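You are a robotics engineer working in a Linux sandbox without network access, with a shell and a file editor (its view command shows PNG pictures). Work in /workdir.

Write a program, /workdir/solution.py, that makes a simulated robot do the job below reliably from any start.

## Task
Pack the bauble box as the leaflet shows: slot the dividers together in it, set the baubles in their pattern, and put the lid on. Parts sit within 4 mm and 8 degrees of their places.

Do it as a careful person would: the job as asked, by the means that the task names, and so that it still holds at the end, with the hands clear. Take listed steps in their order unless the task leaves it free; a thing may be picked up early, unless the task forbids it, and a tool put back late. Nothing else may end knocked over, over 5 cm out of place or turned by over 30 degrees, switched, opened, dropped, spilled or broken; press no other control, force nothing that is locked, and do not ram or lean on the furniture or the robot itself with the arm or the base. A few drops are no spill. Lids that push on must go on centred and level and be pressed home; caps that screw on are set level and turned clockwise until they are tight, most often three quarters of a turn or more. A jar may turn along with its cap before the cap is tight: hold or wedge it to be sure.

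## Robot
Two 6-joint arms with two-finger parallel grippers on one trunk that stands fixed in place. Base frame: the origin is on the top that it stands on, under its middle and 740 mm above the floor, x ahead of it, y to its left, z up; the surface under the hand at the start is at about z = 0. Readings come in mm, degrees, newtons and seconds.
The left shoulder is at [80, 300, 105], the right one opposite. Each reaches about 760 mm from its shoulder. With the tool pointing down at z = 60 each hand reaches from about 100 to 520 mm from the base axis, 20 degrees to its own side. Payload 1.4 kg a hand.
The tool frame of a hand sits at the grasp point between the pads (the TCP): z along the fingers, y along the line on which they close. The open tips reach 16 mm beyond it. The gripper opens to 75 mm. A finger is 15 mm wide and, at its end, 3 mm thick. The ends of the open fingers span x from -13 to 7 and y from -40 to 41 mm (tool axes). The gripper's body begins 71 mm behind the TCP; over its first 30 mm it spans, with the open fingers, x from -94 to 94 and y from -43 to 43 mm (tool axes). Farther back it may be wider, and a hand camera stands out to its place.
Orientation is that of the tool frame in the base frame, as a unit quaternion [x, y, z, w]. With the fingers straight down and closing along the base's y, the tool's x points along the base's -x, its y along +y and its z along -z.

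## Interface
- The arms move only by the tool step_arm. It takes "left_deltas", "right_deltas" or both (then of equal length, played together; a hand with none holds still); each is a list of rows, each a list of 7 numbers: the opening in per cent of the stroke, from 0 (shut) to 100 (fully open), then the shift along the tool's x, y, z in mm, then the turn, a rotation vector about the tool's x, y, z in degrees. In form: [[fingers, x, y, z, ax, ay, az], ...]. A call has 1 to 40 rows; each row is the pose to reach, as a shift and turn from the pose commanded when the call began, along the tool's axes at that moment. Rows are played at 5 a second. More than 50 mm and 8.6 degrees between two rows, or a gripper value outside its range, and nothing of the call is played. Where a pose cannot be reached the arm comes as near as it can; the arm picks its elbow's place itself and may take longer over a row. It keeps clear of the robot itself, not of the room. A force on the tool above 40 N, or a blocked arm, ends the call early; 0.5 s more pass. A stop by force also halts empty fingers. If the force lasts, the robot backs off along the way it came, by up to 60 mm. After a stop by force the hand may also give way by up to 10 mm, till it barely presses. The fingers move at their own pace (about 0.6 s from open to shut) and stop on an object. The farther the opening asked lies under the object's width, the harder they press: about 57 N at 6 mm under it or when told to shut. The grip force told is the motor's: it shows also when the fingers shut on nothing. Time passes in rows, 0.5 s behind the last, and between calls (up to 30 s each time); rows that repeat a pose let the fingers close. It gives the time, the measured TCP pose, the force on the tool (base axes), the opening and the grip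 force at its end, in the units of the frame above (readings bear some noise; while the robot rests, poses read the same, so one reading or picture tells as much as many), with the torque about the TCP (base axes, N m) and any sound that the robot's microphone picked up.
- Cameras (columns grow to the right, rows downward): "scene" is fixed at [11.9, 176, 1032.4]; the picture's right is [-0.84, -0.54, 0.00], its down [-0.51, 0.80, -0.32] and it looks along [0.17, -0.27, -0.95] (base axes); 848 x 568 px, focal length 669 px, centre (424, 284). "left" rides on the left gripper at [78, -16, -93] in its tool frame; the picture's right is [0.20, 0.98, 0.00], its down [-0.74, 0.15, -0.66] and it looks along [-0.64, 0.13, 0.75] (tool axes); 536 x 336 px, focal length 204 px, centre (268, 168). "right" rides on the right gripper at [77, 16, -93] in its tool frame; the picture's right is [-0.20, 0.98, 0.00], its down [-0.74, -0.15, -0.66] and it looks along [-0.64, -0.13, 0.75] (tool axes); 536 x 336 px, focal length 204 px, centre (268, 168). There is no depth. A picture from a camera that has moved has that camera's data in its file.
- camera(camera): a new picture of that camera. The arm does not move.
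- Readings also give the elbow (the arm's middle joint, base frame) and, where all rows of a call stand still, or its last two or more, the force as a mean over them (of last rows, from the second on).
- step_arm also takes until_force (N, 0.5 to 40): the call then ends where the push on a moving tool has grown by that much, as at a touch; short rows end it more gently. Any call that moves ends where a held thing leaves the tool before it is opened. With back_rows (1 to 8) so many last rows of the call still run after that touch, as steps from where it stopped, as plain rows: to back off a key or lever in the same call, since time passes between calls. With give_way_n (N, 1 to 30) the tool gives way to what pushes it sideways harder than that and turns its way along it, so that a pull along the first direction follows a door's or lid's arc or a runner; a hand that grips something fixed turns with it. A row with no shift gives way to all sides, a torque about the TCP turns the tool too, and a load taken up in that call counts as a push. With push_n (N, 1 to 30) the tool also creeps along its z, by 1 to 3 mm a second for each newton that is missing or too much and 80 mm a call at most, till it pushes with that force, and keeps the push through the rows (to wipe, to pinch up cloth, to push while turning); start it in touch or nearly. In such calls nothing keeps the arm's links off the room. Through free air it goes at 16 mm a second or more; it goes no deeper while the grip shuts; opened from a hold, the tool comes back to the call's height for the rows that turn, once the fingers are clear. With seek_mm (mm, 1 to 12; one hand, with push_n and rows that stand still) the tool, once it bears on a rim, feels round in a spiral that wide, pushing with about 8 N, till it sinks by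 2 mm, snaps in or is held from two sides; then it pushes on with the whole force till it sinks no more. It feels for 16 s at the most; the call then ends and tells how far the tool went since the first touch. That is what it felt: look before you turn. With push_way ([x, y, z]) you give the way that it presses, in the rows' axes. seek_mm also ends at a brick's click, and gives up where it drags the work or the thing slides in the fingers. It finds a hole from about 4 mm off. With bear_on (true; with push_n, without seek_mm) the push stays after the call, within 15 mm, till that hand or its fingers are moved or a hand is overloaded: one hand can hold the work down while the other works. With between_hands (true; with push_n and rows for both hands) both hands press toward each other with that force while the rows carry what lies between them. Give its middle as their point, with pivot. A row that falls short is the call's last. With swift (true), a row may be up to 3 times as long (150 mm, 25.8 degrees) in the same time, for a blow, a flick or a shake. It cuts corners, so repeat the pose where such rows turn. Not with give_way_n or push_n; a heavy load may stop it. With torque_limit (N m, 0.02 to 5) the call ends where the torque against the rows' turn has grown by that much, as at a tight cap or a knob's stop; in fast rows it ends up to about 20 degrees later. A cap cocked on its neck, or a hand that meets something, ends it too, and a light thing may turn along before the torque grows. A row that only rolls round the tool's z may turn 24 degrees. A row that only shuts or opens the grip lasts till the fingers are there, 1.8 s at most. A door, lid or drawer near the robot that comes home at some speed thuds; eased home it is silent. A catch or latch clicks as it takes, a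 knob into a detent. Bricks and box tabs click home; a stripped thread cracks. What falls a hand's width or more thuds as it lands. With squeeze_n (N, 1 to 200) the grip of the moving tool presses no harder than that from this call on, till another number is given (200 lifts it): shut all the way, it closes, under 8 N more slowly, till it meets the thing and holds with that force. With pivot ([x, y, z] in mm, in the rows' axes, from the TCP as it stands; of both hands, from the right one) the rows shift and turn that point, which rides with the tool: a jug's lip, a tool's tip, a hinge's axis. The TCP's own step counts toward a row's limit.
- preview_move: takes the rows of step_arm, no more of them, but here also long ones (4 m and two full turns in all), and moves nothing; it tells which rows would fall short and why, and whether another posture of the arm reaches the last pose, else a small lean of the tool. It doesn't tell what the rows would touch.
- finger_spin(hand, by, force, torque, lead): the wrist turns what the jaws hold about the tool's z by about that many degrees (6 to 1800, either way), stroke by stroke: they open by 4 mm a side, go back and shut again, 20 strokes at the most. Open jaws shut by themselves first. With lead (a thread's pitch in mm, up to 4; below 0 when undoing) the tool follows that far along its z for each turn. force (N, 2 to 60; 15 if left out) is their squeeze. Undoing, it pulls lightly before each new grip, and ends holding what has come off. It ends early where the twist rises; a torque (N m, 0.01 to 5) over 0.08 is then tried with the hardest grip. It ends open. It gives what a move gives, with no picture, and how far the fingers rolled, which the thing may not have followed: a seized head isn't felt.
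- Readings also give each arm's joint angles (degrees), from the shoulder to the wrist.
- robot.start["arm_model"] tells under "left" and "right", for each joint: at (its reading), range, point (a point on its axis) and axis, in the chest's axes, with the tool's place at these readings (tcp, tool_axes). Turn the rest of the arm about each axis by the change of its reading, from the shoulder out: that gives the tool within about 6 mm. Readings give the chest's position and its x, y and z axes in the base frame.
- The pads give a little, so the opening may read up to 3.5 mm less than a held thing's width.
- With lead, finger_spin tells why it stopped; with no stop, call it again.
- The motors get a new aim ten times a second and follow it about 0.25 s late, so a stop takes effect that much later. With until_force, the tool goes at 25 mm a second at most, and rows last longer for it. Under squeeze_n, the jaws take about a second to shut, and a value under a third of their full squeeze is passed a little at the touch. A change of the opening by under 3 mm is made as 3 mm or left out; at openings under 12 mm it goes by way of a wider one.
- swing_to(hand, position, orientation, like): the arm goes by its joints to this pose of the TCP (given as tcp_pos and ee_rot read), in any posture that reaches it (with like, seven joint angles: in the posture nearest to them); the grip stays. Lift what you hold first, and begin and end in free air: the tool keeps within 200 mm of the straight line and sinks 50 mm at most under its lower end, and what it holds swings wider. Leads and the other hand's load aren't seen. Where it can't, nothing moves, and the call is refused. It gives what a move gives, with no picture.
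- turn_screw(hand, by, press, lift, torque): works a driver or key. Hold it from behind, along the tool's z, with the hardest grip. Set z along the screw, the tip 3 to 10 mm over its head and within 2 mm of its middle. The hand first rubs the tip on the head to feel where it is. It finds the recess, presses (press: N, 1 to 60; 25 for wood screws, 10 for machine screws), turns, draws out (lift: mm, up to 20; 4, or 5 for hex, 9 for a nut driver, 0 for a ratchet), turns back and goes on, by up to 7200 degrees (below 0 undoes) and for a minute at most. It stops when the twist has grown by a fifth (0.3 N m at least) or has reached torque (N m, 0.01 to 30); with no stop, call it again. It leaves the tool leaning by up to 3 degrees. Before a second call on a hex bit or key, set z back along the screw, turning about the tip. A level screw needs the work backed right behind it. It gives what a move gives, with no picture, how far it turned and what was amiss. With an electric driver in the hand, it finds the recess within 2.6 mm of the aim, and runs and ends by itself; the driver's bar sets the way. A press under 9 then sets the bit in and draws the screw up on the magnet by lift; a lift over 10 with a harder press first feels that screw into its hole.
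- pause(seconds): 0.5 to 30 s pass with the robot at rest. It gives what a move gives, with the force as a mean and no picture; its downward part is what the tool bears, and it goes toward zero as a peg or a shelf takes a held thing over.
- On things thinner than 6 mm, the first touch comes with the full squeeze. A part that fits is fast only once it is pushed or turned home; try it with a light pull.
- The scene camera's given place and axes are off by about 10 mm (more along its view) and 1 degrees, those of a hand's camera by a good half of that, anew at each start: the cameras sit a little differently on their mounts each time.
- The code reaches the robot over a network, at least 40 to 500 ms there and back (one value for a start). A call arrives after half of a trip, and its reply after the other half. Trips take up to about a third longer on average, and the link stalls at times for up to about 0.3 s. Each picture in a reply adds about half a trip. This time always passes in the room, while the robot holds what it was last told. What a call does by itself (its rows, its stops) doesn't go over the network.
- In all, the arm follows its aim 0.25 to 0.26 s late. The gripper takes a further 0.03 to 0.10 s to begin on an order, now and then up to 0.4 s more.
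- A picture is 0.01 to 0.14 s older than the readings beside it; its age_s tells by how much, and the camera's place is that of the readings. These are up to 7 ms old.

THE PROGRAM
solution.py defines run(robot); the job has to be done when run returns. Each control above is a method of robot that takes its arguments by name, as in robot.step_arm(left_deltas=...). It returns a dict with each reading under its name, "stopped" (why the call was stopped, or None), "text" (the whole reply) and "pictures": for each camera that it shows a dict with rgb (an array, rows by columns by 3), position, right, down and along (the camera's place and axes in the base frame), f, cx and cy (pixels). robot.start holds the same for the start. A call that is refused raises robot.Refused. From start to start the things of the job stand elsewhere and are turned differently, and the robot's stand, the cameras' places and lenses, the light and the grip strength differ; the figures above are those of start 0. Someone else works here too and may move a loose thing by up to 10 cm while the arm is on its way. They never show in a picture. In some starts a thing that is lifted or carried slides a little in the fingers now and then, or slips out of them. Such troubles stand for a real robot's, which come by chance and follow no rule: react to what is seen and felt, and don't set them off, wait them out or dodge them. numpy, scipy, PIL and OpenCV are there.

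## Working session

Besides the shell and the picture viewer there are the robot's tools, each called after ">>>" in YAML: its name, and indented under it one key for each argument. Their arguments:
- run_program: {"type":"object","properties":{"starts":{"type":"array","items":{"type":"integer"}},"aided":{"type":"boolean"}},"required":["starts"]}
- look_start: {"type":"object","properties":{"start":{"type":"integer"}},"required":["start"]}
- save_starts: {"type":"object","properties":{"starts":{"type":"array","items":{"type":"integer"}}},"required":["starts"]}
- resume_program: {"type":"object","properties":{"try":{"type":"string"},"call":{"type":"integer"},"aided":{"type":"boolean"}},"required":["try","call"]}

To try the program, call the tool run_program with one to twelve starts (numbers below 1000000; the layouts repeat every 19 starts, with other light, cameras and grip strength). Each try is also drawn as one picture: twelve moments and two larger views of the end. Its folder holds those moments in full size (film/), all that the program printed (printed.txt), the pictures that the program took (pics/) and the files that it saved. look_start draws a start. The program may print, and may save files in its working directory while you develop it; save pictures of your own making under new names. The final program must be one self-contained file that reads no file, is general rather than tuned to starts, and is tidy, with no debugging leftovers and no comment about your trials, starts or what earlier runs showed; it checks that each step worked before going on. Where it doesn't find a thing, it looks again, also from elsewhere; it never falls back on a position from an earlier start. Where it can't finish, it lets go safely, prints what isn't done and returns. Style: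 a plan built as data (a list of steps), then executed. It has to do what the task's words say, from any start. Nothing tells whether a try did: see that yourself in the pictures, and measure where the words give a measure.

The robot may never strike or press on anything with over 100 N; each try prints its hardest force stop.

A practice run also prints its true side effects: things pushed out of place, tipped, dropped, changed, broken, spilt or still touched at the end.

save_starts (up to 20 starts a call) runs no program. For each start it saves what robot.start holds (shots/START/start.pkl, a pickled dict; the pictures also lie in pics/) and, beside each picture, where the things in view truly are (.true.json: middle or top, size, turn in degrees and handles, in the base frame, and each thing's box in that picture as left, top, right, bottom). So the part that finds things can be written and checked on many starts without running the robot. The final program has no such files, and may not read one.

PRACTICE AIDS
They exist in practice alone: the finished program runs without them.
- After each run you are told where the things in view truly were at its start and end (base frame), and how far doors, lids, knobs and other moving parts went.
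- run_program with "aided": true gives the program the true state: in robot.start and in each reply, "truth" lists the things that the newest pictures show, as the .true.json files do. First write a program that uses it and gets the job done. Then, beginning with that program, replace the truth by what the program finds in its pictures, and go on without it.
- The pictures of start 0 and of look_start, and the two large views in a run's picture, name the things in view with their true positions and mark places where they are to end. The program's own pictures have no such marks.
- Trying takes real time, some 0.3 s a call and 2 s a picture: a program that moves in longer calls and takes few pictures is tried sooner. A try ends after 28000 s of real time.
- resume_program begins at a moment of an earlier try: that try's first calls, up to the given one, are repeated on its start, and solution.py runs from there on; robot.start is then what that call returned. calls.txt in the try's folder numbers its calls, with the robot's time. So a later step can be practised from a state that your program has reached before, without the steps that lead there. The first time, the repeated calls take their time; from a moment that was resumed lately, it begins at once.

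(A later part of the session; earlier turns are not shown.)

```bash
cd /workdir; cat src/bauble.py; cat src/things.py
```

```text
# Seeing the baubles.

BALL, CAP_MIDDLE, CAP_RIMS = 18.0, 21.5, ((23.5, 4.5, 2.4), (18.0, 5.0, 1.6))
ON_TABLE, IN_DIMPLE, IN_BOX = 18.0, 30.0, 22.0
LOOKS = {"silver": 18.8, "gold": 18.5, "red": 18.3}


class Sphere:
    """A ball's outline fitted in a picture; its distance comes from the outline's size.

    A silver ball mirrors the ground at its rim, so faint, sharp edges of the expected size count for it.
    """

    def __init__(self, view, guess, colour, reach=0.4, hidden=None):
        self.view, self.colour, self.mirror, radius = view, colour, colour == "silver", LOOKS[colour]
        seen = apply(inverse(view.pose), guess)
        way, size = unit(seen), radius / np.sqrt(max(seen @ seen - radius ** 2, 1.0))
        ring = rz(np.arange(0.0, 360.0, 6.0))[:, :2, 0]
        for span in (reach, 0.12):
            axes = turn_onto(way)
            pixel = way[2] ** 1.5 / (view.f * size)
            span = max(span, 2.5 * pixel)
            steps = np.linspace(1 - span, 1 + span, 2 * int(span / max(0.5 * pixel, 0.012)) + 1)
            strength, sight = self.edges(axes, size, ring, steps, pixel)
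            if hidden is not None:
                sight = sight & ~hidden(guess + (radius + 0.5) * ring @ (view.pose[:3, :3] @ axes).T[:2])
                strength = strength * sight[:, None]
            shift, grown, on_edge = self.circle(strength, ring, steps, span, pixel)
            way, size = unit(axes @ np.r_[size * shift, 1.0]), size * grown
        self.sight, self.support = sight.mean(), on_edge.sum() / max(sight.sum(), 1)
        self.ray, distance = view.pose[:3, :3] @ way, radius * np.sqrt(1 + size ** -2.0)
        self.doubt = distance * np.hypot(0.25 * pixel, 0.006) / max(self.sight * self.support, 0.1)
        self.centre = self.free = view.pose[:3, 3] + distance * self.ray
        inner = np.multiply.outer([0.15, 0.3, 0.45, 0.6, 0.75], size * ring)
        pixels = view.pixels(np.dstack([inner, np.ones(inner.shape[:2])]) @ turn_onto(way).T)
        clear, light = view.clear(pixels), sample(view.soft, pixels).min(axis=2)
        self.filled = (sample(view.shade(colour), pixels) * clear)[2::2].sum() / max(clear[2::2].sum(), 30)
        self.filled += 0.12 * self.mirror
        self.dull = self.mirror and (light * clear).max() < 1.22 * max(np.median(light), 0.76 * view.level)

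    def edges(self, axes, size, ring, steps, pixel):
        """Strength of the outline along each spoke, and which spokes are in sight."""
        def spots(radii):
            flat = size * ring[:, None, :] * radii[None, :, None]
            return self.view.pixels(np.concatenate([flat, np.ones_like(flat[..., :1])], axis=2) @ axes.T)

        view, inner, outer = self.view, spots(steps - 0.8 * pixel), spots(steps + 0.8 * pixel)
        change = (sample(view.soft, outer) - sample(view.soft, inner)) / view.level
        shade = view.shade(self.colour)
        within, beyond = sample(shade, spots(steps - 2.5 * pixel)), sample(shade, spots(steps + 2.5 * pixel))
        if self.mirror:
            slow = median_filter(change, (1, 2 * int(3.0 * pixel / (steps[1] - steps[0])) + 1, 1), mode="mirror")
            change = uniform_filter1d(change - 0.75 * slow, 3, axis=0, mode="wrap")
            strength = 4.0 * np.linalg.norm(change, axis=2) * (1.0 - 0.7 * beyond)
        else:
            strength = np.linalg.norm(change - 0.7 * change.mean(axis=2, keepdims=True), axis=2)
            strength *= (1.0 + within - beyond) * (0.3 + 0.7 * np.minimum(2 * within, 1.0))
        sight = view.clear(outer)
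        return strength * sight, sight[:, len(steps) // 2]

    def circle(self, strength, ring, steps, span, pixel):
        """The circle that runs along most edges: its shift and size, and the spokes that bear it out."""
        index, pitch = np.arange(len(ring)), steps[1] - steps[0]
        shifts, sizes = (17, np.linspace(-0.1, 0.1, 3)) if self.mirror else (11, np.linspace(-0.4, 0.4, 7))
        tries = span * grid(*[np.linspace(-0.75, 0.75, shifts)] * 2, sizes).T
        basis = np.c_[ring, np.ones(len(ring))]
        width = 2 * int(0.075 * span / pitch) + 1
        votes = cv2.dilate(np.minimum(strength, 0.2).astype(np.float32), np.ones((1, width), np.uint8))
        spots = np.rint((tries @ basis.T + span) / pitch).astype(int)
        total = (votes[index, np.clip(spots, 0, len(steps) - 1)] * (spots >= 0) * (spots < len(steps))).sum(axis=1)
        best = tries[np.argmax(total * (1 - 0.1 * np.sum(tries ** 2, axis=1) / span ** 2))]
        for window in (max(0.2 * span, 1.5 * pixel), 1.5 * pixel, 1.2 * pixel):
            near = np.abs(steps - 1 - (basis @ best)[:, None]) <= window + pitch
            peak = np.clip(np.argmax(strength * near, axis=1), 1, len(steps) - 2)
            before, top, after = (strength[index, peak + k] for k in (-1, 0, 1))
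            found = steps[peak] - 1 + 0.5 * pitch * np.clip((after - before) / (2 * top - before - after + 1e-6), -1, 1)
            good = (top > 0.04) & (top >= before) & (top >= after)
            for _ in range(3):
                weight = good * np.minimum(top, 0.2) / (1 + ((found - basis @ best) / (0.5 * window)) ** 2) ** 2
                best = best + np.linalg.solve(basis.T @ (basis * weight[:, None]) + 0.01 * np.eye(3),
                                              basis.T @ (weight * (found - basis @ best)))
        return best[:2], 1 + best[2], good & (np.abs(found - basis @ best) < max(0.7 * pixel, 0.025))

    def at_height(self, z, doubt=1.0):
        """Its centre, with the distance weighed against a known height."""
        along = (z - self.free[2]) / min(self.ray[2], -0.05)
        return self.free + self.ray * along * self.doubt ** 2 / (self.doubt ** 2 + (doubt / self.ray[2]) ** 2)

    def sound(self, low=ON_TABLE, high=IN_DIMPLE):
        """Whether this looks like a bauble that rests between these heights."""
        slack = 4.0 + 3.0 * self.doubt * abs(self.ray[2])
        return (self.sight > 0.45 and self.support > 0.55 and self.filled > 0.5 and self.doubt < 25.0
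                and low - slack < self.free[2] < high + slack)


def find_spheres(view, colour, allowed=None):
    """All baubles of a colour in a picture, within the allowed cells of the map."""
    laid, sight = view.from_above(view.shade(colour), 24.0)
    distance = CELL * np.hypot(*np.meshgrid(*[np.arange(-12, 13)] * 2))
    disc, ring = np.float32(distance < 15), np.float32(np.abs(distance - 31) < 4)
    score = cv2.filter2D(laid, -1, disc / disc.sum() - 0.7 * ring / ring.sum())
    score, found = score if allowed is None else score * allowed, []
    for _ in range(16):
        cell = np.unravel_index(np.argmax(score), score.shape)
        if score[cell] < 0.38:
            break
        score[np.linalg.norm(MAP - MAP[cell], axis=2) < 22] = 0.0
        sphere = Sphere(view, np.r_[MAP[cell], 24.0], colour)
        if sphere.sound() and not sphere.dull and all(angle_between(sphere.ray, other.ray) > 1.5 for other in found):
            found.append(sphere)
    return found


def cap_axes(count=6000):
    """Evenly spread ways that the cap of a resting bauble can point."""
    z = np.linspace(1.0, -0.58, count)
    return rz(137.508 * np.arange(count))[:, :, 0] * np.sqrt(1 - z ** 2)[:, None] + z[:, None] * UP


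CAP_AXES = cap_axes()


def blurred(image, width):
    return cv2.GaussianBlur(np.float32(image), (0, 0), width)


def fine_detail(light, where):
    """How much sharp detail that runs in no one direction lies around each pixel; highlights and edges have little."""
    sharp = blurred(light, 1.0)
    for _ in range(2):
        sharp = sharp - blurred(sharp, 1.7)
    down, right = np.gradient(sharp)
    mean, directed = blurred((down ** 2 + right ** 2) * where, 5.0), (down + 1j * right) ** 2 * where
    return np.sqrt(np.maximum(mean - 1.1 * np.hypot(blurred(directed.real, 5.0), blurred(directed.imag, 5.0)), 0.0))


def cap_evidence(sphere, reach, boxed):
    """How much the picture speaks for a cap at each of CAP_AXES: by its colour or detail, and by its two rims."""
    view, seen = sphere.view, apply(inverse(sphere.view.pose), sphere.centre)
    distance, axes = np.linalg.norm(seen), turn_onto(seen)
    spots = np.stack(np.meshgrid(*[np.arange(-34.0, 34.1, 0.5)] * 2), axis=2)
    pixels = view.pixels(np.dstack([spots, np.full(spots.shape[:2], distance)]) @ axes.T)
    radii = np.linalg.norm(spots, axis=2)
    sight = cv2.erode(np.float32(view.clear(pixels)), np.ones((7, 7), np.uint8)) * (radii < reach)
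    beyond = radii - LOOKS[sphere.colour]
    yellow, warm = -sample(view.blue, pixels), sample(view.warm, pixels)
    light, golden = np.log(sample(view.grey, pixels) + 20.0), ramp(-warm, -0.8, -0.55) * ramp(warm, -0.2, -0.05)
    if sphere.colour == "gold":
        detail = fine_detail(light, sight * ramp(yellow, 0.25, 0.45) * golden)
        front = 1.3 * (detail / max(detail[beyond < 7.0].max(), 0.007)) ** 2 - 0.3 * blurred(sight, 6.0)
        back = front * ramp(beyond, -3.0, 1.0)
    else:
        inner = ramp(yellow, *((0.15, 0.35) if sphere.colour == "red" or boxed else (0.25, 0.5))) * golden
        ground = np.percentile(yellow[np.abs(beyond - 10.0) < 3.0], 70)
        outer = ramp(yellow - max(ground, 0.1), 0.1, 0.35) * golden * (beyond > 1.0)
        lone = 1.0 - ramp(cv2.filter2D(np.float32(outer * (beyond > 9.5)), -1, disc(24)), 0.03, 0.12)
        outer = (1.6 * outer * lone - 0.15 * (beyond > 1.0)) * sight
        front, back = (cv2.filter2D(np.float32(part), -1, disc(12))
                       for part in (outer + (1.7 * inner - 0.6) * sight * (beyond <= 1.0), outer))

    def at(image, points):
        return sample(np.float32(image), (points[..., :2] * distance / (distance + points[..., 2:]) + 34.0) * 2.0)

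    ways = CAP_AXES @ view.pose[:3, :3] @ axes
    facing = ramp(-ways[:, 2], -0.25, 0.15)
    evidence = facing * at(front, CAP_MIDDLE * ways) + (1.0 - facing) * at(back, CAP_MIDDLE * ways)
    across = unit(np.cross(ways, [0.0, 1.0, 0.001]))
    ring = rz(np.arange(0.0, 360.0, 18.0))[:, :2, 0] @ np.stack([across, np.cross(ways, across)], axis=1)
    along = np.exp(2j * np.angle(np.cross(ways[:, None], ring) @ [1, 1j, 0]))
    down, right = np.gradient(blurred(light, 0.7) - blurred(light, 3.0))
    runs = (down - 1j * right) ** 2 / (down ** 2 + right ** 2 + 0.02 ** 2) * sight
    rims = sum(weight * at(blurred(part(runs), 0.8), height * ways[:, None] + radius * ring) * part(along)
               for height, radius, weight in CAP_RIMS for part in (np.real, np.imag)).mean(axis=1)
    return evidence + rims * ramp(-ways[:, 2], 0.3, 0.6) * ramp(evidence, 0.0, 0.4)


def disc(radius):
    shape = cv2.getStructuringElement(cv2.MORPH_ELLIPSE, (2 * radius + 1,) * 2).astype(np.float32)
    return shape / shape.sum()


def best_axis(evidence):
    top = evidence.max()
    near = CAP_AXES @ CAP_AXES[np.argmax(evidence)] > 0.9
    return unit(np.maximum(evidence - top + 0.1 * max(top, 0.1), 0.0) * near @ CAP_AXES)


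DIMPLE = 14.0


def empty_dimple(view, guess):
    """The centre of a bauble in the dimple near the guess, if that is seen and is empty; else None."""
    spots = guess[:2] + np.stack(np.meshgrid(*[np.arange(-30.0, 31.0)] * 2, indexing="ij"), axis=2)
    pixels = view.project(np.dstack([spots, np.full(spots.shape[:2], BOARD_TOP)]))
    light = cv2.GaussianBlur(np.log(sample(view.grey, pixels) + 20.0), (0, 0), 0.8)
    wood = np.float32(sample(view.shade("wood"), pixels) * view.clear(pixels))
    slope = np.gradient(light)[0] + 1j * np.gradient(light)[1]
    doubled = slope ** 2 / (np.abs(slope) ** 2 + 0.012 ** 2)
    offsets = np.arange(-17, 18)[:, None] + 1j * np.arange(-17, 18)
    ring = np.maximum(1.0 - np.abs(np.abs(offsets) - DIMPLE) / 1.8, 0.0)
    ring = ring / ring.sum() * np.exp(2j * np.angle(offsets))
    score = sum(cv2.filter2D(np.float32(part(doubled)), -1, np.float32(part(ring))) for part in (np.real, np.imag))
    score *= (cv2.filter2D(wood, -1, disc(17)) > 0.8) & (np.linalg.norm(spots - guess[:2], axis=2) < 9)
    return np.r_[spots[score == score.max()][0], IN_DIMPLE] if score.max() > 0.22 else None


def occupant(view, centre, hidden):
    """The colour of the bauble in a cell of the box, if the picture shows one there."""
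    pixels = view.project(centre + grid(range(-9, 10, 2), range(-9, 10, 2), (0,)).T)
    sight = view.clear(pixels) & ~hidden(view.on_plane(pixels, BOX_FLOOR + 0.5))
    if sight.mean() < 0.8:
        return None
    for colour in ("red", "gold"):
        if sample(view.shade(colour), pixels)[sight].mean() > 0.5:
            return colour
    steep = angle_between(view.pose[:3, 3] - centre, UP) < 22.0
    return "silver" if steep and np.log(sample(view.top, pixels)[sight] + 10.0).std() > 0.22 else None


# The parts: how each kind is seen, held, set in and checked.

Jaws = collections.namedtuple("Jaws", "open release squeeze least most")


class Thing:
    """A part of the job at the pose where it was last seen. A hold is a tool pose in the part's own frame."""

    HEADROOM = 4.0

    def __init__(self, colour, pose, doubt=0.0):
        self.colour, self.pose, self.doubt, self.failures, self.tried = colour, pose, doubt, 0, []
        self.name, self.askew = f"the {colour} {self.NAME}", False

    @property
    def place(self):
        return self.pose[:3, 3]

    def same_as(self, other):
        """Whether another sighting of such a part must be of this one."""
        return np.linalg.norm(other.place - self.place) < 30.0

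    def merge(self, other):
        """Takes in another sighting of the same part; true if it has moved."""
        shifted = np.linalg.norm(other.place - self.place) > 3.0 + 2.0 * (self.doubt + other.doubt)
        if shifted or other.doubt < 1.3 * self.doubt:
            self.pose, self.doubt = other.pose, other.doubt
        return shifted

    def lay(self, pose):
        self.pose, self.doubt = pose, 3.0

    def lift(self, pose):
        """How far the part has to rise from a pose to pass over everything."""
        return ALL_BELOW + self.HEADROOM - (apply(pose, self.COVER[:, :3])[..., 2] - self.COVER[:, 3]).min(axis=-1)

    def shunned(self, poses):
        """A cost for tool poses that are turned much like those with which it couldn't be taken."""
        likeness = (np.sum(poses[..., :3, :3] * old[:3, :3], axis=(-1, -2)) for old in self.tried)
        return sum(40.0 * ramp(value, 2.85, 3.0) for value in likeness)

    def past_helping(self):
        return self.failures + len(self.tried) >= 5

    def missing(self, view, solids):
        """Whether the picture shows its place without it."""
        spots, eye = apply(self.pose, self.SPOTS), view.pose[:3, 3]
        pixels = view.project(spots)
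        sight = view.clear(pixels) & (solids.gaps(np.linspace(spots, eye, 60)[1:]) > 0).all(axis=0)
        if np.linalg.norm(self.place - eye) > 400 or sight.mean() < 0.6:
            return False
        return sample(cv2.dilate(view.shade(self.colour), np.ones((5, 5), np.uint8)), pixels)[sight].mean() < 0.15

    def sights(self):
        return -UP[None]

    def sure(self):
        return True

    def clamped(self, in_hand):
        return in_hand

    def in_hand(self, view, guess):
        return guess

    @staticmethod
    def set_down(arm, pose):
        return come_down(arm, pose, 14.0)

    @staticmethod
    def make_fast(arm, put):
        """What is left to do for a part in its place, once it is let go."""


class Divider(Thing):
    NAME, JAWS, DISTANCES = "divider", Jaws(30.0, 14.0, 200, 0.6, 6.0), (190, 230, 280)
    SAME = frame(rz([0.0, 180.0]))
    COVER = np.array([[x, 0, z, 6] for x in np.linspace(-63, 63, 7) for z in (6, 34)], float)
    CORNERS = grid((-DIVIDER_HALF, DIVIDER_HALF), (-DIVIDER_THICK, DIVIDER_THICK), (0, DIVIDER_HEIGHT)).T
    SPOTS = grid((-55, -40, -8, 8, 40, 55), (0,), (24, 34)).T

    @classmethod
    def find(cls, world, view, colour):
        return [cls.seen_in(fit, colour) for fit in find_dividers(view, colour, world.open_ground(view, cls))]

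    @classmethod
    def seen_in(cls, fit, colour):
        """Where only one end shows, that may as well be a notch, and its place is in doubt."""
        doubt = np.linalg.norm(fit.pose[:3, 3]) / 200 + (LANE if fit.hits[:2].min() < 2 else 0.0)
        return cls(colour, levelled(fit.place, GROOVE_FLOOR), doubt)

    def same_as(self, other):
        return (np.abs(apply(inverse(self.pose), other.place)[:2]) < [110.0, 22.0]).all()

    def sure(self):
        return self.doubt < LANE

    @staticmethod
    def solids(pose):
        return [block(pose, (DIVIDER_HALF, DIVIDER_THICK), DIVIDER_HEIGHT)]

    def sights(self):
        return np.array([unit(side * 0.75 * self.pose[:3, 1] - UP) for side in (-1, 1)])

    def edge_on(self, view):
        return abs(unit(apply(inverse(self.pose), view.pose[:3, 3]))[1]) < 0.3

    def missing(self, view, solids):
        return not self.edge_on(view) and super().missing(view, solids)

    def refit(self, world, view):
        """Measures the part anew in a close picture; false if that fails."""
        if self.edge_on(view):
            return False
        if world.in_box(self.place):
            return self.fit_top(view)
        fit = fit_standing_divider(view, self.pose, self.colour, (5, 3, 2), 5.0)
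        if fit is not None:
            seen = self.seen_in(fit, self.colour)
            self.pose, self.doubt = seen.pose, min(self.doubt, seen.doubt)
        return fit is not None

    def fit_top(self, view):
        """Measures it by its top edge alone, as in the box, where it is free only in height."""
        guess = inverse(view.pose) @ self.pose
        top = [edge for edge in divider_edges(self.colour, 0.0)(guess) if edge.out[2] > 0]
        fit = Fit(view, guess, top, [0.1, 4.0, 0.1, 0.1, 0.1, 8.0], (9, 4, 2), view.covered())
        if fit.support > 0.5:
            self.pose = fit.place
        return fit.support > 0.5

    @staticmethod
    def holds():
        """Holds by the top edge, and their costs: the camera should have the near end in sight."""
        pitch, along = grid(range(-25, 51, 5), range(-12, 13, 4))
        turn = hand_turn(0 * pitch, pitch)
        holds = frame(turn, np.c_[along, 0 * along, 23 + 0 * along] - turn @ [1.0, 0.0, 16.0])
        near_end = apply(inverse(holds), [-DIVIDER_HALF, 0, 25])[:, 0]
        return holds, np.abs(pitch - 8) / 8 + 5 * ramp(near_end, 58, 72)

    def clamped(self, in_hand):
        """The pads lay a flat part into their own plane."""
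        normal = in_hand[:3, 1]
        onto = np.array([0.0, np.sign(normal[1]), 0.0])
        return frame(rot(unit(np.cross(normal, onto)) * angle_between(normal, onto)) @ in_hand[:3, :3],
                     in_hand[:3, 3] * [1, 0, 1])

    @staticmethod
    def set_down(arm, pose):
        """Feels for the groove, which is hardly wider than the divider."""
        return any(slide_home(arm, moved(pose, shift * pose[:3, 1]), 16.0, (3.0,), 4.0, 6.0)
                   for shift in (0.0, -1.2, 1.2, 0.0, -2.4, 2.4))

    @staticmethod
    def set_in(arm, put):
        """Lowers it till its slot holds it. One that has slid in the fingers goes in cocked, and sticks early."""
        for shift in (0.0, 2.5, -2.5):
            slide_home(arm, moved(put, shift * np.cross(put[:3, 1], UP)), 55.0, (43.0, 29.0, 10.0), 7.0, 7.0)
            if arm.pose[2, 3] < put[2, 3] + (36.0 if arm.held.slid() else 15.0):
                return True
        return False

    @staticmethod
    def make_fast(arm, put):
        """Presses it home by its top edge, with the shut fingertips."""
        arm.line(arm.above(put, 55.0))
        arm.set_grip(0.0)
        come_down(arm, arm.above(put, 17.0), 26.0)
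        arm.press(12.0)
        rise(arm)

    def sits(self, world, place):
        """Whether its top edge runs where it should."""
        ends, earlier = np.outer([-1, 1], [60.0 if self.colour == "red" else LANE, 0, 0]), []
        for _ in range(3):
            self.pose = place
            view, box = world.look_at_box(apply(place, DIVIDER_HEIGHT * UP), (200, 240, 290), self.sights(), earlier)
            earlier.append(view.sight)
            self.pose = box @ place
            if self.fit_top(view) and np.abs(apply(inverse(box @ place) @ self.pose, ends)[:, 2]).max() < 3.5:
                return True
        return False


class Bauble(Thing):
    NAME, JAWS, DISTANCES = "bauble", Jaws(22.0, 18.0, 12, 5.0, 13.0), (150, 175, 200, 240, 290)
    SAME = frame(rz(np.arange(0.0, 360.0, 10.0)))
    COVER = np.array([[0, 0, 0, BALL]], float)
    CORNERS = (BALL + 1) * unit(grid(*[(-1, -0.4, 0.4, 1)] * 3).T)
    SPOTS, UNDER_FINGERS = grid(*[(-7, 7)] * 3).T, 19.8

    def __init__(self, colour, pose, doubt):
        super().__init__(colour, pose, doubt)
        self.evidence = np.zeros(len(CAP_AXES))

    @classmethod
    def find(cls, world, view, colour):
        return [cls(colour, frame(None, sphere.centre), sphere.doubt / 2)
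                for sphere in find_spheres(view, colour, world.open_ground(view, cls)) if world.rested(sphere)]

    @property
    def axis(self):
        return self.pose[:3, 2]

    def merge(self, other):
        turn, shifted = self.pose[:3, :3], super().merge(other)
        self.pose = frame(turn, self.place)
        if shifted:
            self.lay(other.pose)
        return shifted

    def lay(self, pose):
        super().lay(pose)
        self.evidence = np.zeros(len(CAP_AXES))

    @staticmethod
    def solids(pose):
        return [ball(pose[:3, 3], BALL), ball(apply(pose, 19.5 * UP), 6.0)]

    @property
    def tilt(self):
        return angle_between(self.axis, UP)

    def sights(self):
        """From above at first; then toward the cap, which can be placed well only against the ball."""
        return -unit(1.1 * UP + self.axis)[None]

    def refit(self, world, view):
        """Measures its place, and adds to the evidence on where its cap points."""
        sphere, boxed = Sphere(view, self.place, self.colour, 0.3, hidden=world.hider(view)), world.in_box(self.place)
        if world.rested(sphere):
            self.merge(Bauble(self.colour, frame(None, sphere.centre), sphere.doubt / 2))
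        elif boxed and occupant(view, self.place, world.hider(view)) == self.colour:
            sphere.centre = self.place
        else:
            return False
        if not boxed or angle_between(sphere.ray, -UP) < 30.0:
            self.evidence = self.evidence + cap_evidence(sphere, 24.0 if boxed else 34.0, boxed)
        axis = best_axis(self.evidence) if self.evidence.any() else self.axis
        upright = angle_between(axis, UP) < (5.0 if world.rest_height(self.place) == IN_DIMPLE else 15.0)
        self.pose, self.doubt = frame(turn_onto(UP if upright else axis), sphere.centre), sphere.doubt / 2
        return True

    def sure(self):
        return self.evidence.max() > 1.7

    @staticmethod
    def holds():
        """Holds by the cap, with the fingers' corners down on the ball, and their costs."""
        pitch = np.arange(10.0, 56.0, 5.0)
        back, height = np.interp(pitch, [30, 45, 55], [4.7, 2.8, 1.0]), np.interp(pitch, [15, 25], [17.2, 16.7])
        turn = hand_turn(0 * pitch, pitch)
        holds = frame(turn, np.c_[-back, 0 * back, height] - turn @ (FINGER_END * [1, 0, 1]))
        return holds, ((pitch - 15) / 8) ** 2

    def clamped(self, in_hand):
        """The fingers' corners tip it away from themselves a little."""
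        return frame(ry(1.0) @ in_hand[:3, :3], in_hand[:3, 3])

    def in_hand(self, view, guess):
        """The held bauble in the tool frame; where it hangs by its cap, some of a shift comes from a swing."""
        centre, by_cap = apply(view.tool, guess[:3, 3]), view.opening < self.JAWS.most
        sphere = Sphere(view, centre, self.colour, 0.3)
        if sphere.support < 0.5 or sphere.filled < 0.5:
            return guess
        along = (centre - sphere.free) @ sphere.ray * sphere.doubt ** 2 / (sphere.doubt ** 2 + 1.0)
        if by_cap:
            spoke = sphere.free + along * sphere.ray - apply(view.tool, FINGER_END * [1, 0, 1])
            short = (self.UNDER_FINGERS - np.linalg.norm(spoke)) / max(unit(spoke) @ sphere.ray, 0.4)
            along += 0.3 * np.clip(short, -3, 3)
        seen = apply(inverse(view.tool), sphere.free + along * sphere.ray)
        return frame(ry(0.6 * by_cap * np.cross(seen - guess[:3, 3], guess[:3, 2])[1]) @ guess[:3, :3], seen)

    @staticmethod
    def set_in(arm, put):
        return come_down(arm, moved(put, 1.0 * UP), 42.0, 10.0)

    def sits(self, world, place):
        """Whether its cap stands up over the middle of its cell."""
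        evidence, earlier = 0.0, []
        for _ in range(3):
            view, box = world.look_at_box(place[:3, 3], self.DISTANCES, earlier=earlier)
            earlier.append(view.sight)
            self.lay(box @ place)
            sphere = Sphere(view, self.place, self.colour)
            sphere.centre = self.place
            evidence = evidence + cap_evidence(sphere, 16.0, True)
            if evidence.max() > 1.5 and CAP_MIDDLE * np.linalg.norm(best_axis(evidence)[:2]) < 3.4:
                return True
        return False


class Lid(Thing):
    NAME, JAWS, DISTANCES = "lid", Jaws(44.0, 36.0, 40, 18.0, 27.0), (220, 260, 310)
    SAME, HEADROOM = frame(rz([0.0, 90.0, 180.0, 270.0])), 38.0
    COVER = np.array([[x, y, 10, 10] for x in np.linspace(-67, 67, 5) for y in np.linspace(-67, 67, 5)], float)
    CORNERS = np.vstack([[KNOB_HEIGHT * UP + KNOB * grid(*[(-1, 1)] * 3).T],
                         apply(SAME, grid((LID_WINDOW, LID_HALF), (-LID_HALF, LID_HALF), (0, LID_TOP)).T),
                         apply(SAME, grid((0, LID_HALF), (-RIBBON, RIBBON), (LID_TOP - 2, LID_TOP)).T)])
    SPOTS = apply(SAME, [[68, y, LID_TOP] for y in (-50, -25, 25, 50)]).reshape(-1, 3)

    @classmethod
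    def find(cls, world, view, colour):
        fit = find_lid(view)
        return [] if fit is None else [cls(colour, fit.place, np.linalg.norm(fit.pose[:3, 3]) / 200)]

    def same_as(self, other):
        return True

    @staticmethod
    def solids(pose):
        return [block(pose, (LID_HALF, LID_HALF), LID_TOP), ball(apply(pose, KNOB_HEIGHT * UP), KNOB)]

    def refit(self, world, view):
        fit = fit_lid(view, self.pose, (4, 4, 6, 10, 10, 6))
        if fit is not None:
            self.pose = fit.place
        return fit is not None

    @staticmethod
    def holds():
        """Holds by the knob, and their costs."""
        heading, pitch = grid(range(0, 90, 10), range(0, 41, 5))
        turn = hand_turn(heading, pitch)
        return frame(turn, KNOB_HEIGHT * UP - turn @ [0.0, 0.0, 8.0]), pitch / 6

    def in_hand(self, view, guess):
        fit = fit_lid(view, view.tool @ guess, (6, 6, 6, 5, 5, 5))
        return guess if fit is None else inverse(view.tool) @ fit.place

    @staticmethod
    def set_in(arm, put):
        return slide_home(arm, put, 22.0, (10.0,), 22.0, 4.0)

    def sits(self, world, place):
        """Whether it lies level, as deep as it goes."""
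        self.pose, earlier = world.box @ place, []
        for _ in range(3):
            view = world.look_at(apply(self.pose, LID_TOP * UP), self.DISTANCES, earlier=earlier)
            earlier.append(view.sight)
            if self.refit(world, view):
                corners = apply(self.pose @ self.SAME, [LID_HALF, LID_HALF, 0.0])[:, 2] - place[2, 3]
                return np.abs(corners).max() < 3.5
        return False
```

```bash
cd /workdir; cat src/hands.py; cat src/job.py
```

```text
# Picking up and setting down.

ROUND_THE_BALL = Jaws(50.0, 46.0, 10, 30.0, 44.0)


class Grasp:
    """An arm's grasp on a part: first as planned, then as held."""

    def __init__(self, arm, thing, pose, jaws, cost):
        self.arm, self.thing, self.jaws, self.cost = arm, thing, jaws, cost
        self.in_hand, self.origin, self.width = inverse(pose) @ thing.pose, thing.pose, None

    def balls(self):
        return np.c_[apply(self.in_hand, self.thing.COVER[:, :3]), self.thing.COVER[:, 3]]

    def holding(self):
        return self.jaws.least < self.arm.opening < self.jaws.most

    def slid(self):
        """Whether the part has slid in the fingers, which then sink into it differently."""
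        return abs(self.arm.opening - self.width) > 0.15

    def look(self):
        """A picture with the part in the hand, which also tells how it sits there now."""
        view = self.arm.look()
        if not self.holding():
            raise Failure(f"{self.thing.name} has slipped out")
        self.in_hand = self.thing.in_hand(view, self.in_hand)
        view.hide(apply(view.tool @ self.in_hand, self.thing.CORNERS))
        return view


def plan_grasp(world, thing, goal):
    """The best grasp that takes a part from where it is to a goal, or None."""
    (holds, costs), grasps = thing.holds(), []
    takes, puts = (pose @ thing.SAME[:, None] @ holds for pose in (thing.pose, goal))
    jaws = thing.JAWS._replace(open=thing.JAWS.release - 2.0) if world.in_box(thing.place) else thing.JAWS
    for arm in world.arms.values():
        solids = world.beside(arm, thing)
        total = effort(arm, takes, thing.lift(thing.pose), solids, jaws.open) + costs + thing.shunned(takes)
        if np.isfinite(total.min()):
            total += effort(arm, puts, thing.lift(goal), solids, jaws.release).min(axis=0)
            grasps.append(Grasp(arm, thing, takes[np.unravel_index(np.argmin(total), total.shape)], jaws, total.min()))
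    return min((grasp for grasp in grasps if np.isfinite(grasp.cost)), key=lambda grasp: grasp.cost, default=None)


def round_the_ball(world, arm, bauble, centre, opening, depths=(9.0,)):
    """Tool poses with the fingers on both sides of a ball, so far beyond the TCP, and their costs."""
    heading, pitch, depth = grid(range(0, 360, 10), range(-45, 56, 5), depths)
    turn = hand_turn(heading, pitch)
    poses = frame(turn, centre - turn[..., 2] * depth[:, None])
    costs = effort(arm, poses, bauble.lift(frame(None, centre)), world.beside(arm, bauble), opening)
    return poses, costs + (pitch / 30) ** 2 + 2.0 * (depth - min(depths))


def righting(world, arm, bauble, caps, dimple):
    """For caps given in the tool frame, the best tool pose at a dimple and its cost, with the tilt that is left."""
    poses, costs = round_the_ball(world, arm, bauble, dimple, ROUND_THE_BALL.release)
    total = costs + 1.5 * np.degrees(np.arccos(np.clip(caps @ poses[:, 2, :3].T, -1, 1)))
    return poses[np.argmin(total, axis=-1)], total.min(axis=-1)


def plan_relay(world, bauble, goal, dimples):
    """A grasp round a bauble, and the dimple to set it into, more upright and in reach for its way to the goal."""
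    start, options, jaws = bauble.pose, [], ROUND_THE_BALL
    takes = {arm: round_the_ball(world, arm, bauble, bauble.place, jaws.open, (9.0, 13.0))
             for arm in world.arms.values()}
    for dimple in dimples:
        bauble.pose = frame(None, dimple)
        onward = plan_grasp(world, bauble, goal)
        bauble.pose = start
        for arm, (poses, costs) in takes.items():
            caps = bauble.axis @ poses[:, :3, :3]
            total = costs + righting(world, arm, bauble, caps, dimple)[1] + 300.0 * ramp(np.abs(caps[:, 1]), 0.55, 1.0)
            total += bauble.shunned(poses) + (onward.cost if onward else 100.0)
            options.append((Grasp(arm, bauble, poses[np.argmin(total)], jaws, total.min()), dimple))
    return sorted((option for option in options if np.isfinite(option[0].cost)), key=lambda option: option[0].cost)


def rise(arm):
    """Lifts a hand straight up until it is above everything, or as far as it can go."""
    balls = arm.balls(arm.opening)
    wanted = ALL_BELOW + 4.0 - (apply(arm.pose, balls[:, :3])[:, 2] - balls[:, 3]).min()
    for height in np.arange(wanted, 2.0, -6.0):
        if arm.margin(arm.chain.solve(arm.above(arm.pose, height))) > 0.0:
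            if not arm.line(arm.above(arm.pose, height), pace=10, free=False):
                raise Failure(f"the {arm.side} arm stopped: {arm.stopped}")
            return


def come_down(arm, pose, *stations):
    """Lowers the tool onto a pose, lining it up at these heights above it; false if something is in the way."""
    for height in (*stations, 0.0):
        stage = arm.above(pose, height)
        arm.line(stage, pace=9 if height else 5, free=height > 12.0)
        if arm.pose[2, 3] > stage[2, 3] + 8.0:
            return False
        arm.settle(stage, *((0.8, 2.5, 3) if height else (0.9, 1.5, 2)))
    return np.linalg.norm(arm.pose[:3, 3] - pose[:3, 3]) < 5.5


def pick(world, grasp):
    """Takes a part up, after a last look at it from just above."""
    arm, thing = grasp.arm, grasp.thing
    arm.grip = grasp.jaws.open
    world.go(arm, arm.above(thing.pose @ inverse(grasp.in_hand), thing.lift(thing.pose)))
    view = arm.look()
    if not thing.refit(world, view) and thing.missing(view, world.around(thing)):
        world.lose(thing)
        raise Failure(f"{thing.name} is gone")
    shift = thing.place - grasp.origin[:3, 3]
    if np.linalg.norm(shift) > 8.0 or angle_between(grasp.origin[:3, 2], thing.pose[:3, 2]) > 12.0:
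        raise Failure(f"{thing.name} doesn't lie as it did")
    pose = moved(grasp.origin @ inverse(grasp.in_hand), shift)
    thing.tried.append(pose)
    thing.lay(thing.pose)
    if not come_down(arm, pose, 20.0 if world.in_box(thing.place) else 14.0):
        raise Failure(f"the fingers don't get down to {thing.name}")
    arm.set_grip(0.0, squeeze_n=grasp.jaws.squeeze)
    if not grasp.holding():
        raise Failure(f"the fingers missed {thing.name}")
    grasp.origin, grasp.in_hand = thing.pose, thing.clamped(inverse(arm.pose) @ thing.pose)
    arm.held, grasp.width = grasp, arm.opening
    world.loose.remove(thing)
    thing.tried.pop()
    grasp.look()
    arm.line(arm.above(arm.pose, thing.lift(thing.pose)), pace=10, free=False)
    if not grasp.holding():
        raise Failure(f"{thing.name} has slipped out")


def roll_back(world, bauble):
    """Rolls a bauble that leans in its cell upright, with a stroke of the shut fingertips; false if out of reach."""
    way, turn = -unit(bauble.axis * [1, 1, 0]), hand_turn(*grid(range(0, 360, 10), (10, 20, 30)))
    starts = frame(turn, bauble.place + 2.0 * way + (BALL - 2.5) * UP - turn @ (FINGER_END * [1, 0, 1]))
    stroke = min(0.55 * bauble.tilt, 14.0) * (way - 0.2 * UP)
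    ends = np.array([starts, moved(starts, stroke)])
    costs = {arm: effort(arm, ends, 36.0, world.beside(arm, bauble), 0.0).sum(axis=0) + 5.0 * turn[..., 0] @ way
             for arm in world.arms.values()}
    arm = min(costs, key=lambda arm: costs[arm].min())
    if not np.isfinite(costs[arm].min()):
        return False
    start, seen = starts[np.argmin(costs[arm])], bauble.place
    arm.grip = 0.0
    world.go(arm, arm.above(start, 36.0))
    bauble.refit(world, arm.look())
    start = moved(start, bauble.place - seen)
    come_down(arm, start, 12.0)
    arm.line(moved(start, stroke), pace=2, free=False)
    bauble.lay(frame(None, world.cell(bauble.place)))
    bauble.askew = False
    rise(arm)
    return True


def bring_over(world, grasp, place):
    """Brings a held part above its place in the box, and gives the tool pose that sets it there."""
    arm, thing = grasp.arm, grasp.thing
    for _ in range(5):
        goal = world.box @ place
        puts = goal @ thing.SAME @ inverse(grasp.in_hand)
        costs = effort(arm, puts, thing.lift(goal), world.beside(arm), grasp.jaws.release)
        if not np.isfinite(costs.min()):
            return None
        way = np.argmin(costs + 0.5 * travel(arm.joints, arm.chain.solve(puts)))
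        world.go(arm, arm.above(puts[way], thing.lift(goal)))
        box = world.see_box(grasp.look())
        if box is None:
            world.look_at_box()
            continue
        goal = frame((world.box @ place)[:3, :3], apply(box, place[:3, 3]))
        put = goal @ thing.SAME[way] @ inverse(grasp.in_hand)
        if (strides([puts[way], put]) < [4.0, 8.0]).all():
            return put
    raise Failure("the box doesn't keep still under the hand")


def wiggle(arm, pose, radius):
    """Feels round in a small circle, bearing lightly on what is in the way, and goes on down to a pose."""
    middle = moved(pose, max(arm.pose[2, 3] - 5.0 - pose[2, 3], 0.0) * UP)
    arm.line(*[moved(middle, radius * rz(angle)[:, 0]) for angle in range(0, 361, 60)], pose, pace=4, free=False)


def slide_home(arm, put, free_height, stages, force, slack):
    """Lowers a part that has to find its way in; false if it stays caught above its place."""
    arm.line(arm.above(put, free_height))
    arm.settle(arm.above(put, free_height), 0.6, 2.5, 4)
    for height in stages:
        stage = arm.above(put, height)
        arm.line(stage, pace=4, free=False)
        for radius in (1.5, 2.5, 4.0, None):
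            if arm.pose[2, 3] < stage[2, 3] + 4.0:
                break
            if radius is None:
                return False
            wiggle(arm, stage, radius)
    arm.line(put, pace=4, free=False)
    return arm.press(force)[2, 3] < put[2, 3] + slack


def let_go(grasp):
    """Opens the fingers, and lets the part come to rest before they rise past it."""
    grasp.arm.set_grip(grasp.jaws.release)
    grasp.arm.held = None
    grasp.arm.robot.pause(seconds=1.0)
    rise(grasp.arm)


def put_down(world, grasp, pose):
    """Sets a held part down outside the box, with the tool at a pose."""
    arm, thing = grasp.arm, grasp.thing
    world.go(arm, arm.above(pose, thing.lift(pose @ grasp.in_hand)))
    centre = apply(pose, grasp.in_hand[:3, 3])
    grasp.look()
    pose = moved(pose, centre - apply(pose, grasp.in_hand[:3, 3]))
    thing.set_down(arm, pose)
    thing.lay(arm.pose @ grasp.in_hand)
    world.loose.append(thing)
    let_go(grasp)


def put_back(world, grasp):
    put_down(world, grasp, grasp.origin @ inverse(grasp.in_hand))


# The plan, and working through it.


class Step:
    """One step of the leaflet: a part, and its place in the box's frame."""

    def __init__(self, kind, colour, where, x, y, z, yaw=0.0):
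        self.kind, self.colour, self.place = kind, colour, flat_pose(x, y, z, yaw)
        self.name = f"{colour} {kind.NAME} {where}"


PLAN = [
    Step(Divider, "red", "in the first guides", 0, -LANE, BOX_FLOOR),
    Step(Divider, "red", "in the second guides", 0, LANE, BOX_FLOOR),
    Step(Divider, "green", "in the first notches", -LANE, 0, BOX_FLOOR, 90),
    Step(Divider, "green", "in the second notches", LANE, 0, BOX_FLOOR, 90),
    Step(Bauble, "silver", "in the middle", 0, 0, IN_BOX),
    Step(Bauble, "gold", "at the first side", CELLS, 0, IN_BOX),
    Step(Bauble, "gold", "at the second side", 0, CELLS, IN_BOX),
    Step(Bauble, "gold", "at the third side", -CELLS, 0, IN_BOX),
    Step(Bauble, "gold", "at the fourth side", 0, -CELLS, IN_BOX),
    Step(Bauble, "red", "in the first corner", CELLS, CELLS, IN_BOX),
    Step(Bauble, "red", "in the second corner", -CELLS, CELLS, IN_BOX),
    Step(Bauble, "red", "in the third corner", -CELLS, -CELLS, IN_BOX),
    Step(Bauble, "red", "in the fourth corner", CELLS, -CELLS, IN_BOX),
    Step(Lid, "pink", "on the box", 0, 0, LID_SEAT),
]
TRIES = 8


def choose(world, step):
    """A loose part for a step, freshly looked at."""
    for _ in range(6):
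        if not world.search(lambda: world.known(step.kind, step.colour)):
            break
        known, goal = world.known(step.kind, step.colour), apply(world.box, step.place[:3, 3])
        strays = [thing for thing in known if world.in_box(thing.place)]
        thing = min(strays or known, key=lambda thing: 1000 * thing.failures + np.linalg.norm(thing.place - goal))
        if world.inspect(thing):
            return thing
    raise Failure(f"no {step.colour} {step.kind.NAME} is to be found")


def awkward(world, bauble, grasp):
    """Whether a bauble had better be moved into a dimple before it is taken by its cap."""
    strained = grasp is None or (grasp.cost > 15.0 and world.rest_height(bauble.place) != IN_DIMPLE)
    return not world.in_box(bauble.place) and (strained or bauble.tilt > 20.0)


def relay(world, bauble, goal):
    """Moves a bauble into an empty dimple, turning its cap up on the way; false if there is no such move."""
    others = [thing.place for thing in world.loose if thing is not bauble]
    dimples = [dimple for dimple in world.dimples if all(np.linalg.norm(dimple - place) > 30 for place in others)]
    for grasp, dimple in plan_relay(world, bauble, goal, dimples)[:4]:
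        own = np.linalg.norm(dimple - bauble.place) < 10.0
        if own or (dimple := empty_dimple(world.look_at(dimple, (170, 200, 240)), dimple)) is not None:
            pick(world, grasp)
            dimple = np.r_[grasp.origin[:2, 3], IN_DIMPLE] if own else dimple
            pose, _ = righting(world, grasp.arm, bauble, grasp.in_hand[:3, 2], dimple + 0.5 * UP)
            put_down(world, grasp, moved(pose, dimple + 0.5 * UP - apply(pose, grasp.in_hand[:3, 3])))
            return True
    return False


def fetch(world, step):
    """Gets a step's part into a hand that can also set it in its place."""
    thing = choose(world, step)
    for _ in range(4):
        goal = world.box @ step.place
        grasp = plan_grasp(world, thing, goal)
        if step.kind is Bauble and awkward(world, thing, grasp) and relay(world, thing, goal):
            if not world.inspect(thing):
                break
        elif grasp is not None:
            pick(world, grasp)
            return grasp
        else:
            break
    thing.failures += 1
    raise Failure(f"no hand can take the {step.colour} {step.kind.NAME} to its place")


def deliver(world, step, grasp):
    """Sets a held part in its place, or back where it came from if that can't be done."""
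    unconfirmed = None
    for _ in range(4):
        put = bring_over(world, grasp, step.place)
        if put is None:
            break
        aimed = world.box[:3, 3]
        if step.kind.set_in(grasp.arm, put):
            still = unconfirmed is not None and np.linalg.norm(aimed - unconfirmed) < 6.0
            if still or step.kind is not Divider or world.box_stays(grasp.look()):
                world.packed[step] = grasp.thing
                let_go(grasp)
                return step.kind.make_fast(grasp.arm, put)
            unconfirmed = aimed
        rise(grasp.arm)
    put_back(world, grasp)
    raise Failure("it doesn't go in")


def check(world, step):
    """Looks whether a part sits in its place; if it doesn't, it counts as loose again, unless it is past helping."""
    world.done.discard(step)
    thing = world.packed[step]
    thing.askew = not thing.sits(world, step.place)
    if thing.askew and not thing.past_helping():
        world.loose.append(world.packed.pop(step))
        thing.failures += 1
        raise Failure(f"the {step.name} doesn't sit right")
    world.done.add(step)


def right_baubles(world):
    """Rolls the baubles that lean in the box back up."""
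    for bauble in [thing for thing in world.loose if isinstance(thing, Bauble) and world.in_box(thing.place)]:
        for _ in range(4):
            if bauble.past_helping() or not (world.inspect(bauble) and bauble.tilt > 10.0 and roll_back(world, bauble)):
                break


def do(world, step):
    """Gets a step's part into its place and checks it. Before the box is shut, all baubles are checked again."""
    if not world.held():
        right_baubles(world)
    lodgers = [thing for thing in world.known(step.kind, step.colour)
               if world.lies_at(thing, step) and (thing.past_helping() or not thing.askew)]
    if world.held():
        deliver(world, step, world.held())
    elif lodgers and step not in world.packed:
        world.loose.remove(lodgers[0])
        world.packed[step] = lodgers[0]
    elif step not in world.packed:
        for earlier in PLAN if step.kind is Lid else ():
            if earlier.kind is Bauble:
                check(world, earlier)
        deliver(world, step, fetch(world, step))
    check(world, step)


def next_step(world):
    """The first step that isn't done; but a part in the hand, or one that has fallen into the box, comes first."""
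    steps = [step for step in PLAN if step not in world.done]
    strays = [thing for thing in world.loose if world.in_box(thing.place)]
    for thing in [world.held().thing] if world.held() else strays:
        own = [step for step in steps if isinstance(thing, step.kind) and step.colour == thing.colour]
        if own and steps[0].kind is own[0].kind and steps[0] not in world.packed:
            return min(own, key=lambda step: not world.lies_at(thing, step))
    return steps[0]


def recover(world, keep_hold):
    """Gets the hands up and away, and looks for what has slipped out of them."""
    for arm in world.arms.values():
        if arm.held:
            arm.set_grip(0.0)
        if arm.held and not arm.held.holding():
            arm.held.thing.lay(arm.pose @ arm.held.in_hand)
            world.lose(arm.held.thing)
            arm.held, world.disturbed = None, True
        if not arm.held and arm.grip == 0.0:
            arm.set_grip(max(arm.opening + 6.0, 18.0))
        rise(arm)
    if world.held() and not keep_hold:
        put_back(world, world.held())
    for arm in world.arms.values():
        if not arm.held:
            world.park(arm)
    if world.disturbed:
        world.look_at_box()
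        world.search(world.all_known)
        world.disturbed = False


def work(world):
    """Works through the plan; a step that fails is tried again, from a safe posture."""
    failures, in_a_row = collections.Counter(), 0
    while len(world.boards) == 2 and len(world.done) < len(PLAN) and max(failures.values(), default=0) < TRIES:
        step = next_step(world)
        try:
            if in_a_row:
                recover(world, keep_hold=in_a_row % 3 > 0)
                step = next_step(world)
            do(world, step)
            in_a_row = 0
        except (Failure, world.robot.Refused) as trouble:
            print(f"{step.name}: {trouble}")
            failures[step], in_a_row = failures[step] + 1, in_a_row + 1


def leave(world):
    """Sets down what is still held, and takes the hands away."""
    if world.held():
        put_back(world, world.held())
    for arm in world.arms.values():
        rise(arm)
        world.park(arm)


def run(robot):
    world = World(robot, PLAN)
    for stage in (World.survey, work, leave):
        for _ in range(3):
            try:
                stage(world)
                break
            except (Failure, robot.Refused) as trouble:
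                print(trouble)
    undone = [step.name for step in PLAN if step not in world.done or world.packed[step].askew]
    print("Not done: " + "; ".join(undone) if undone else "The box is packed.")
```

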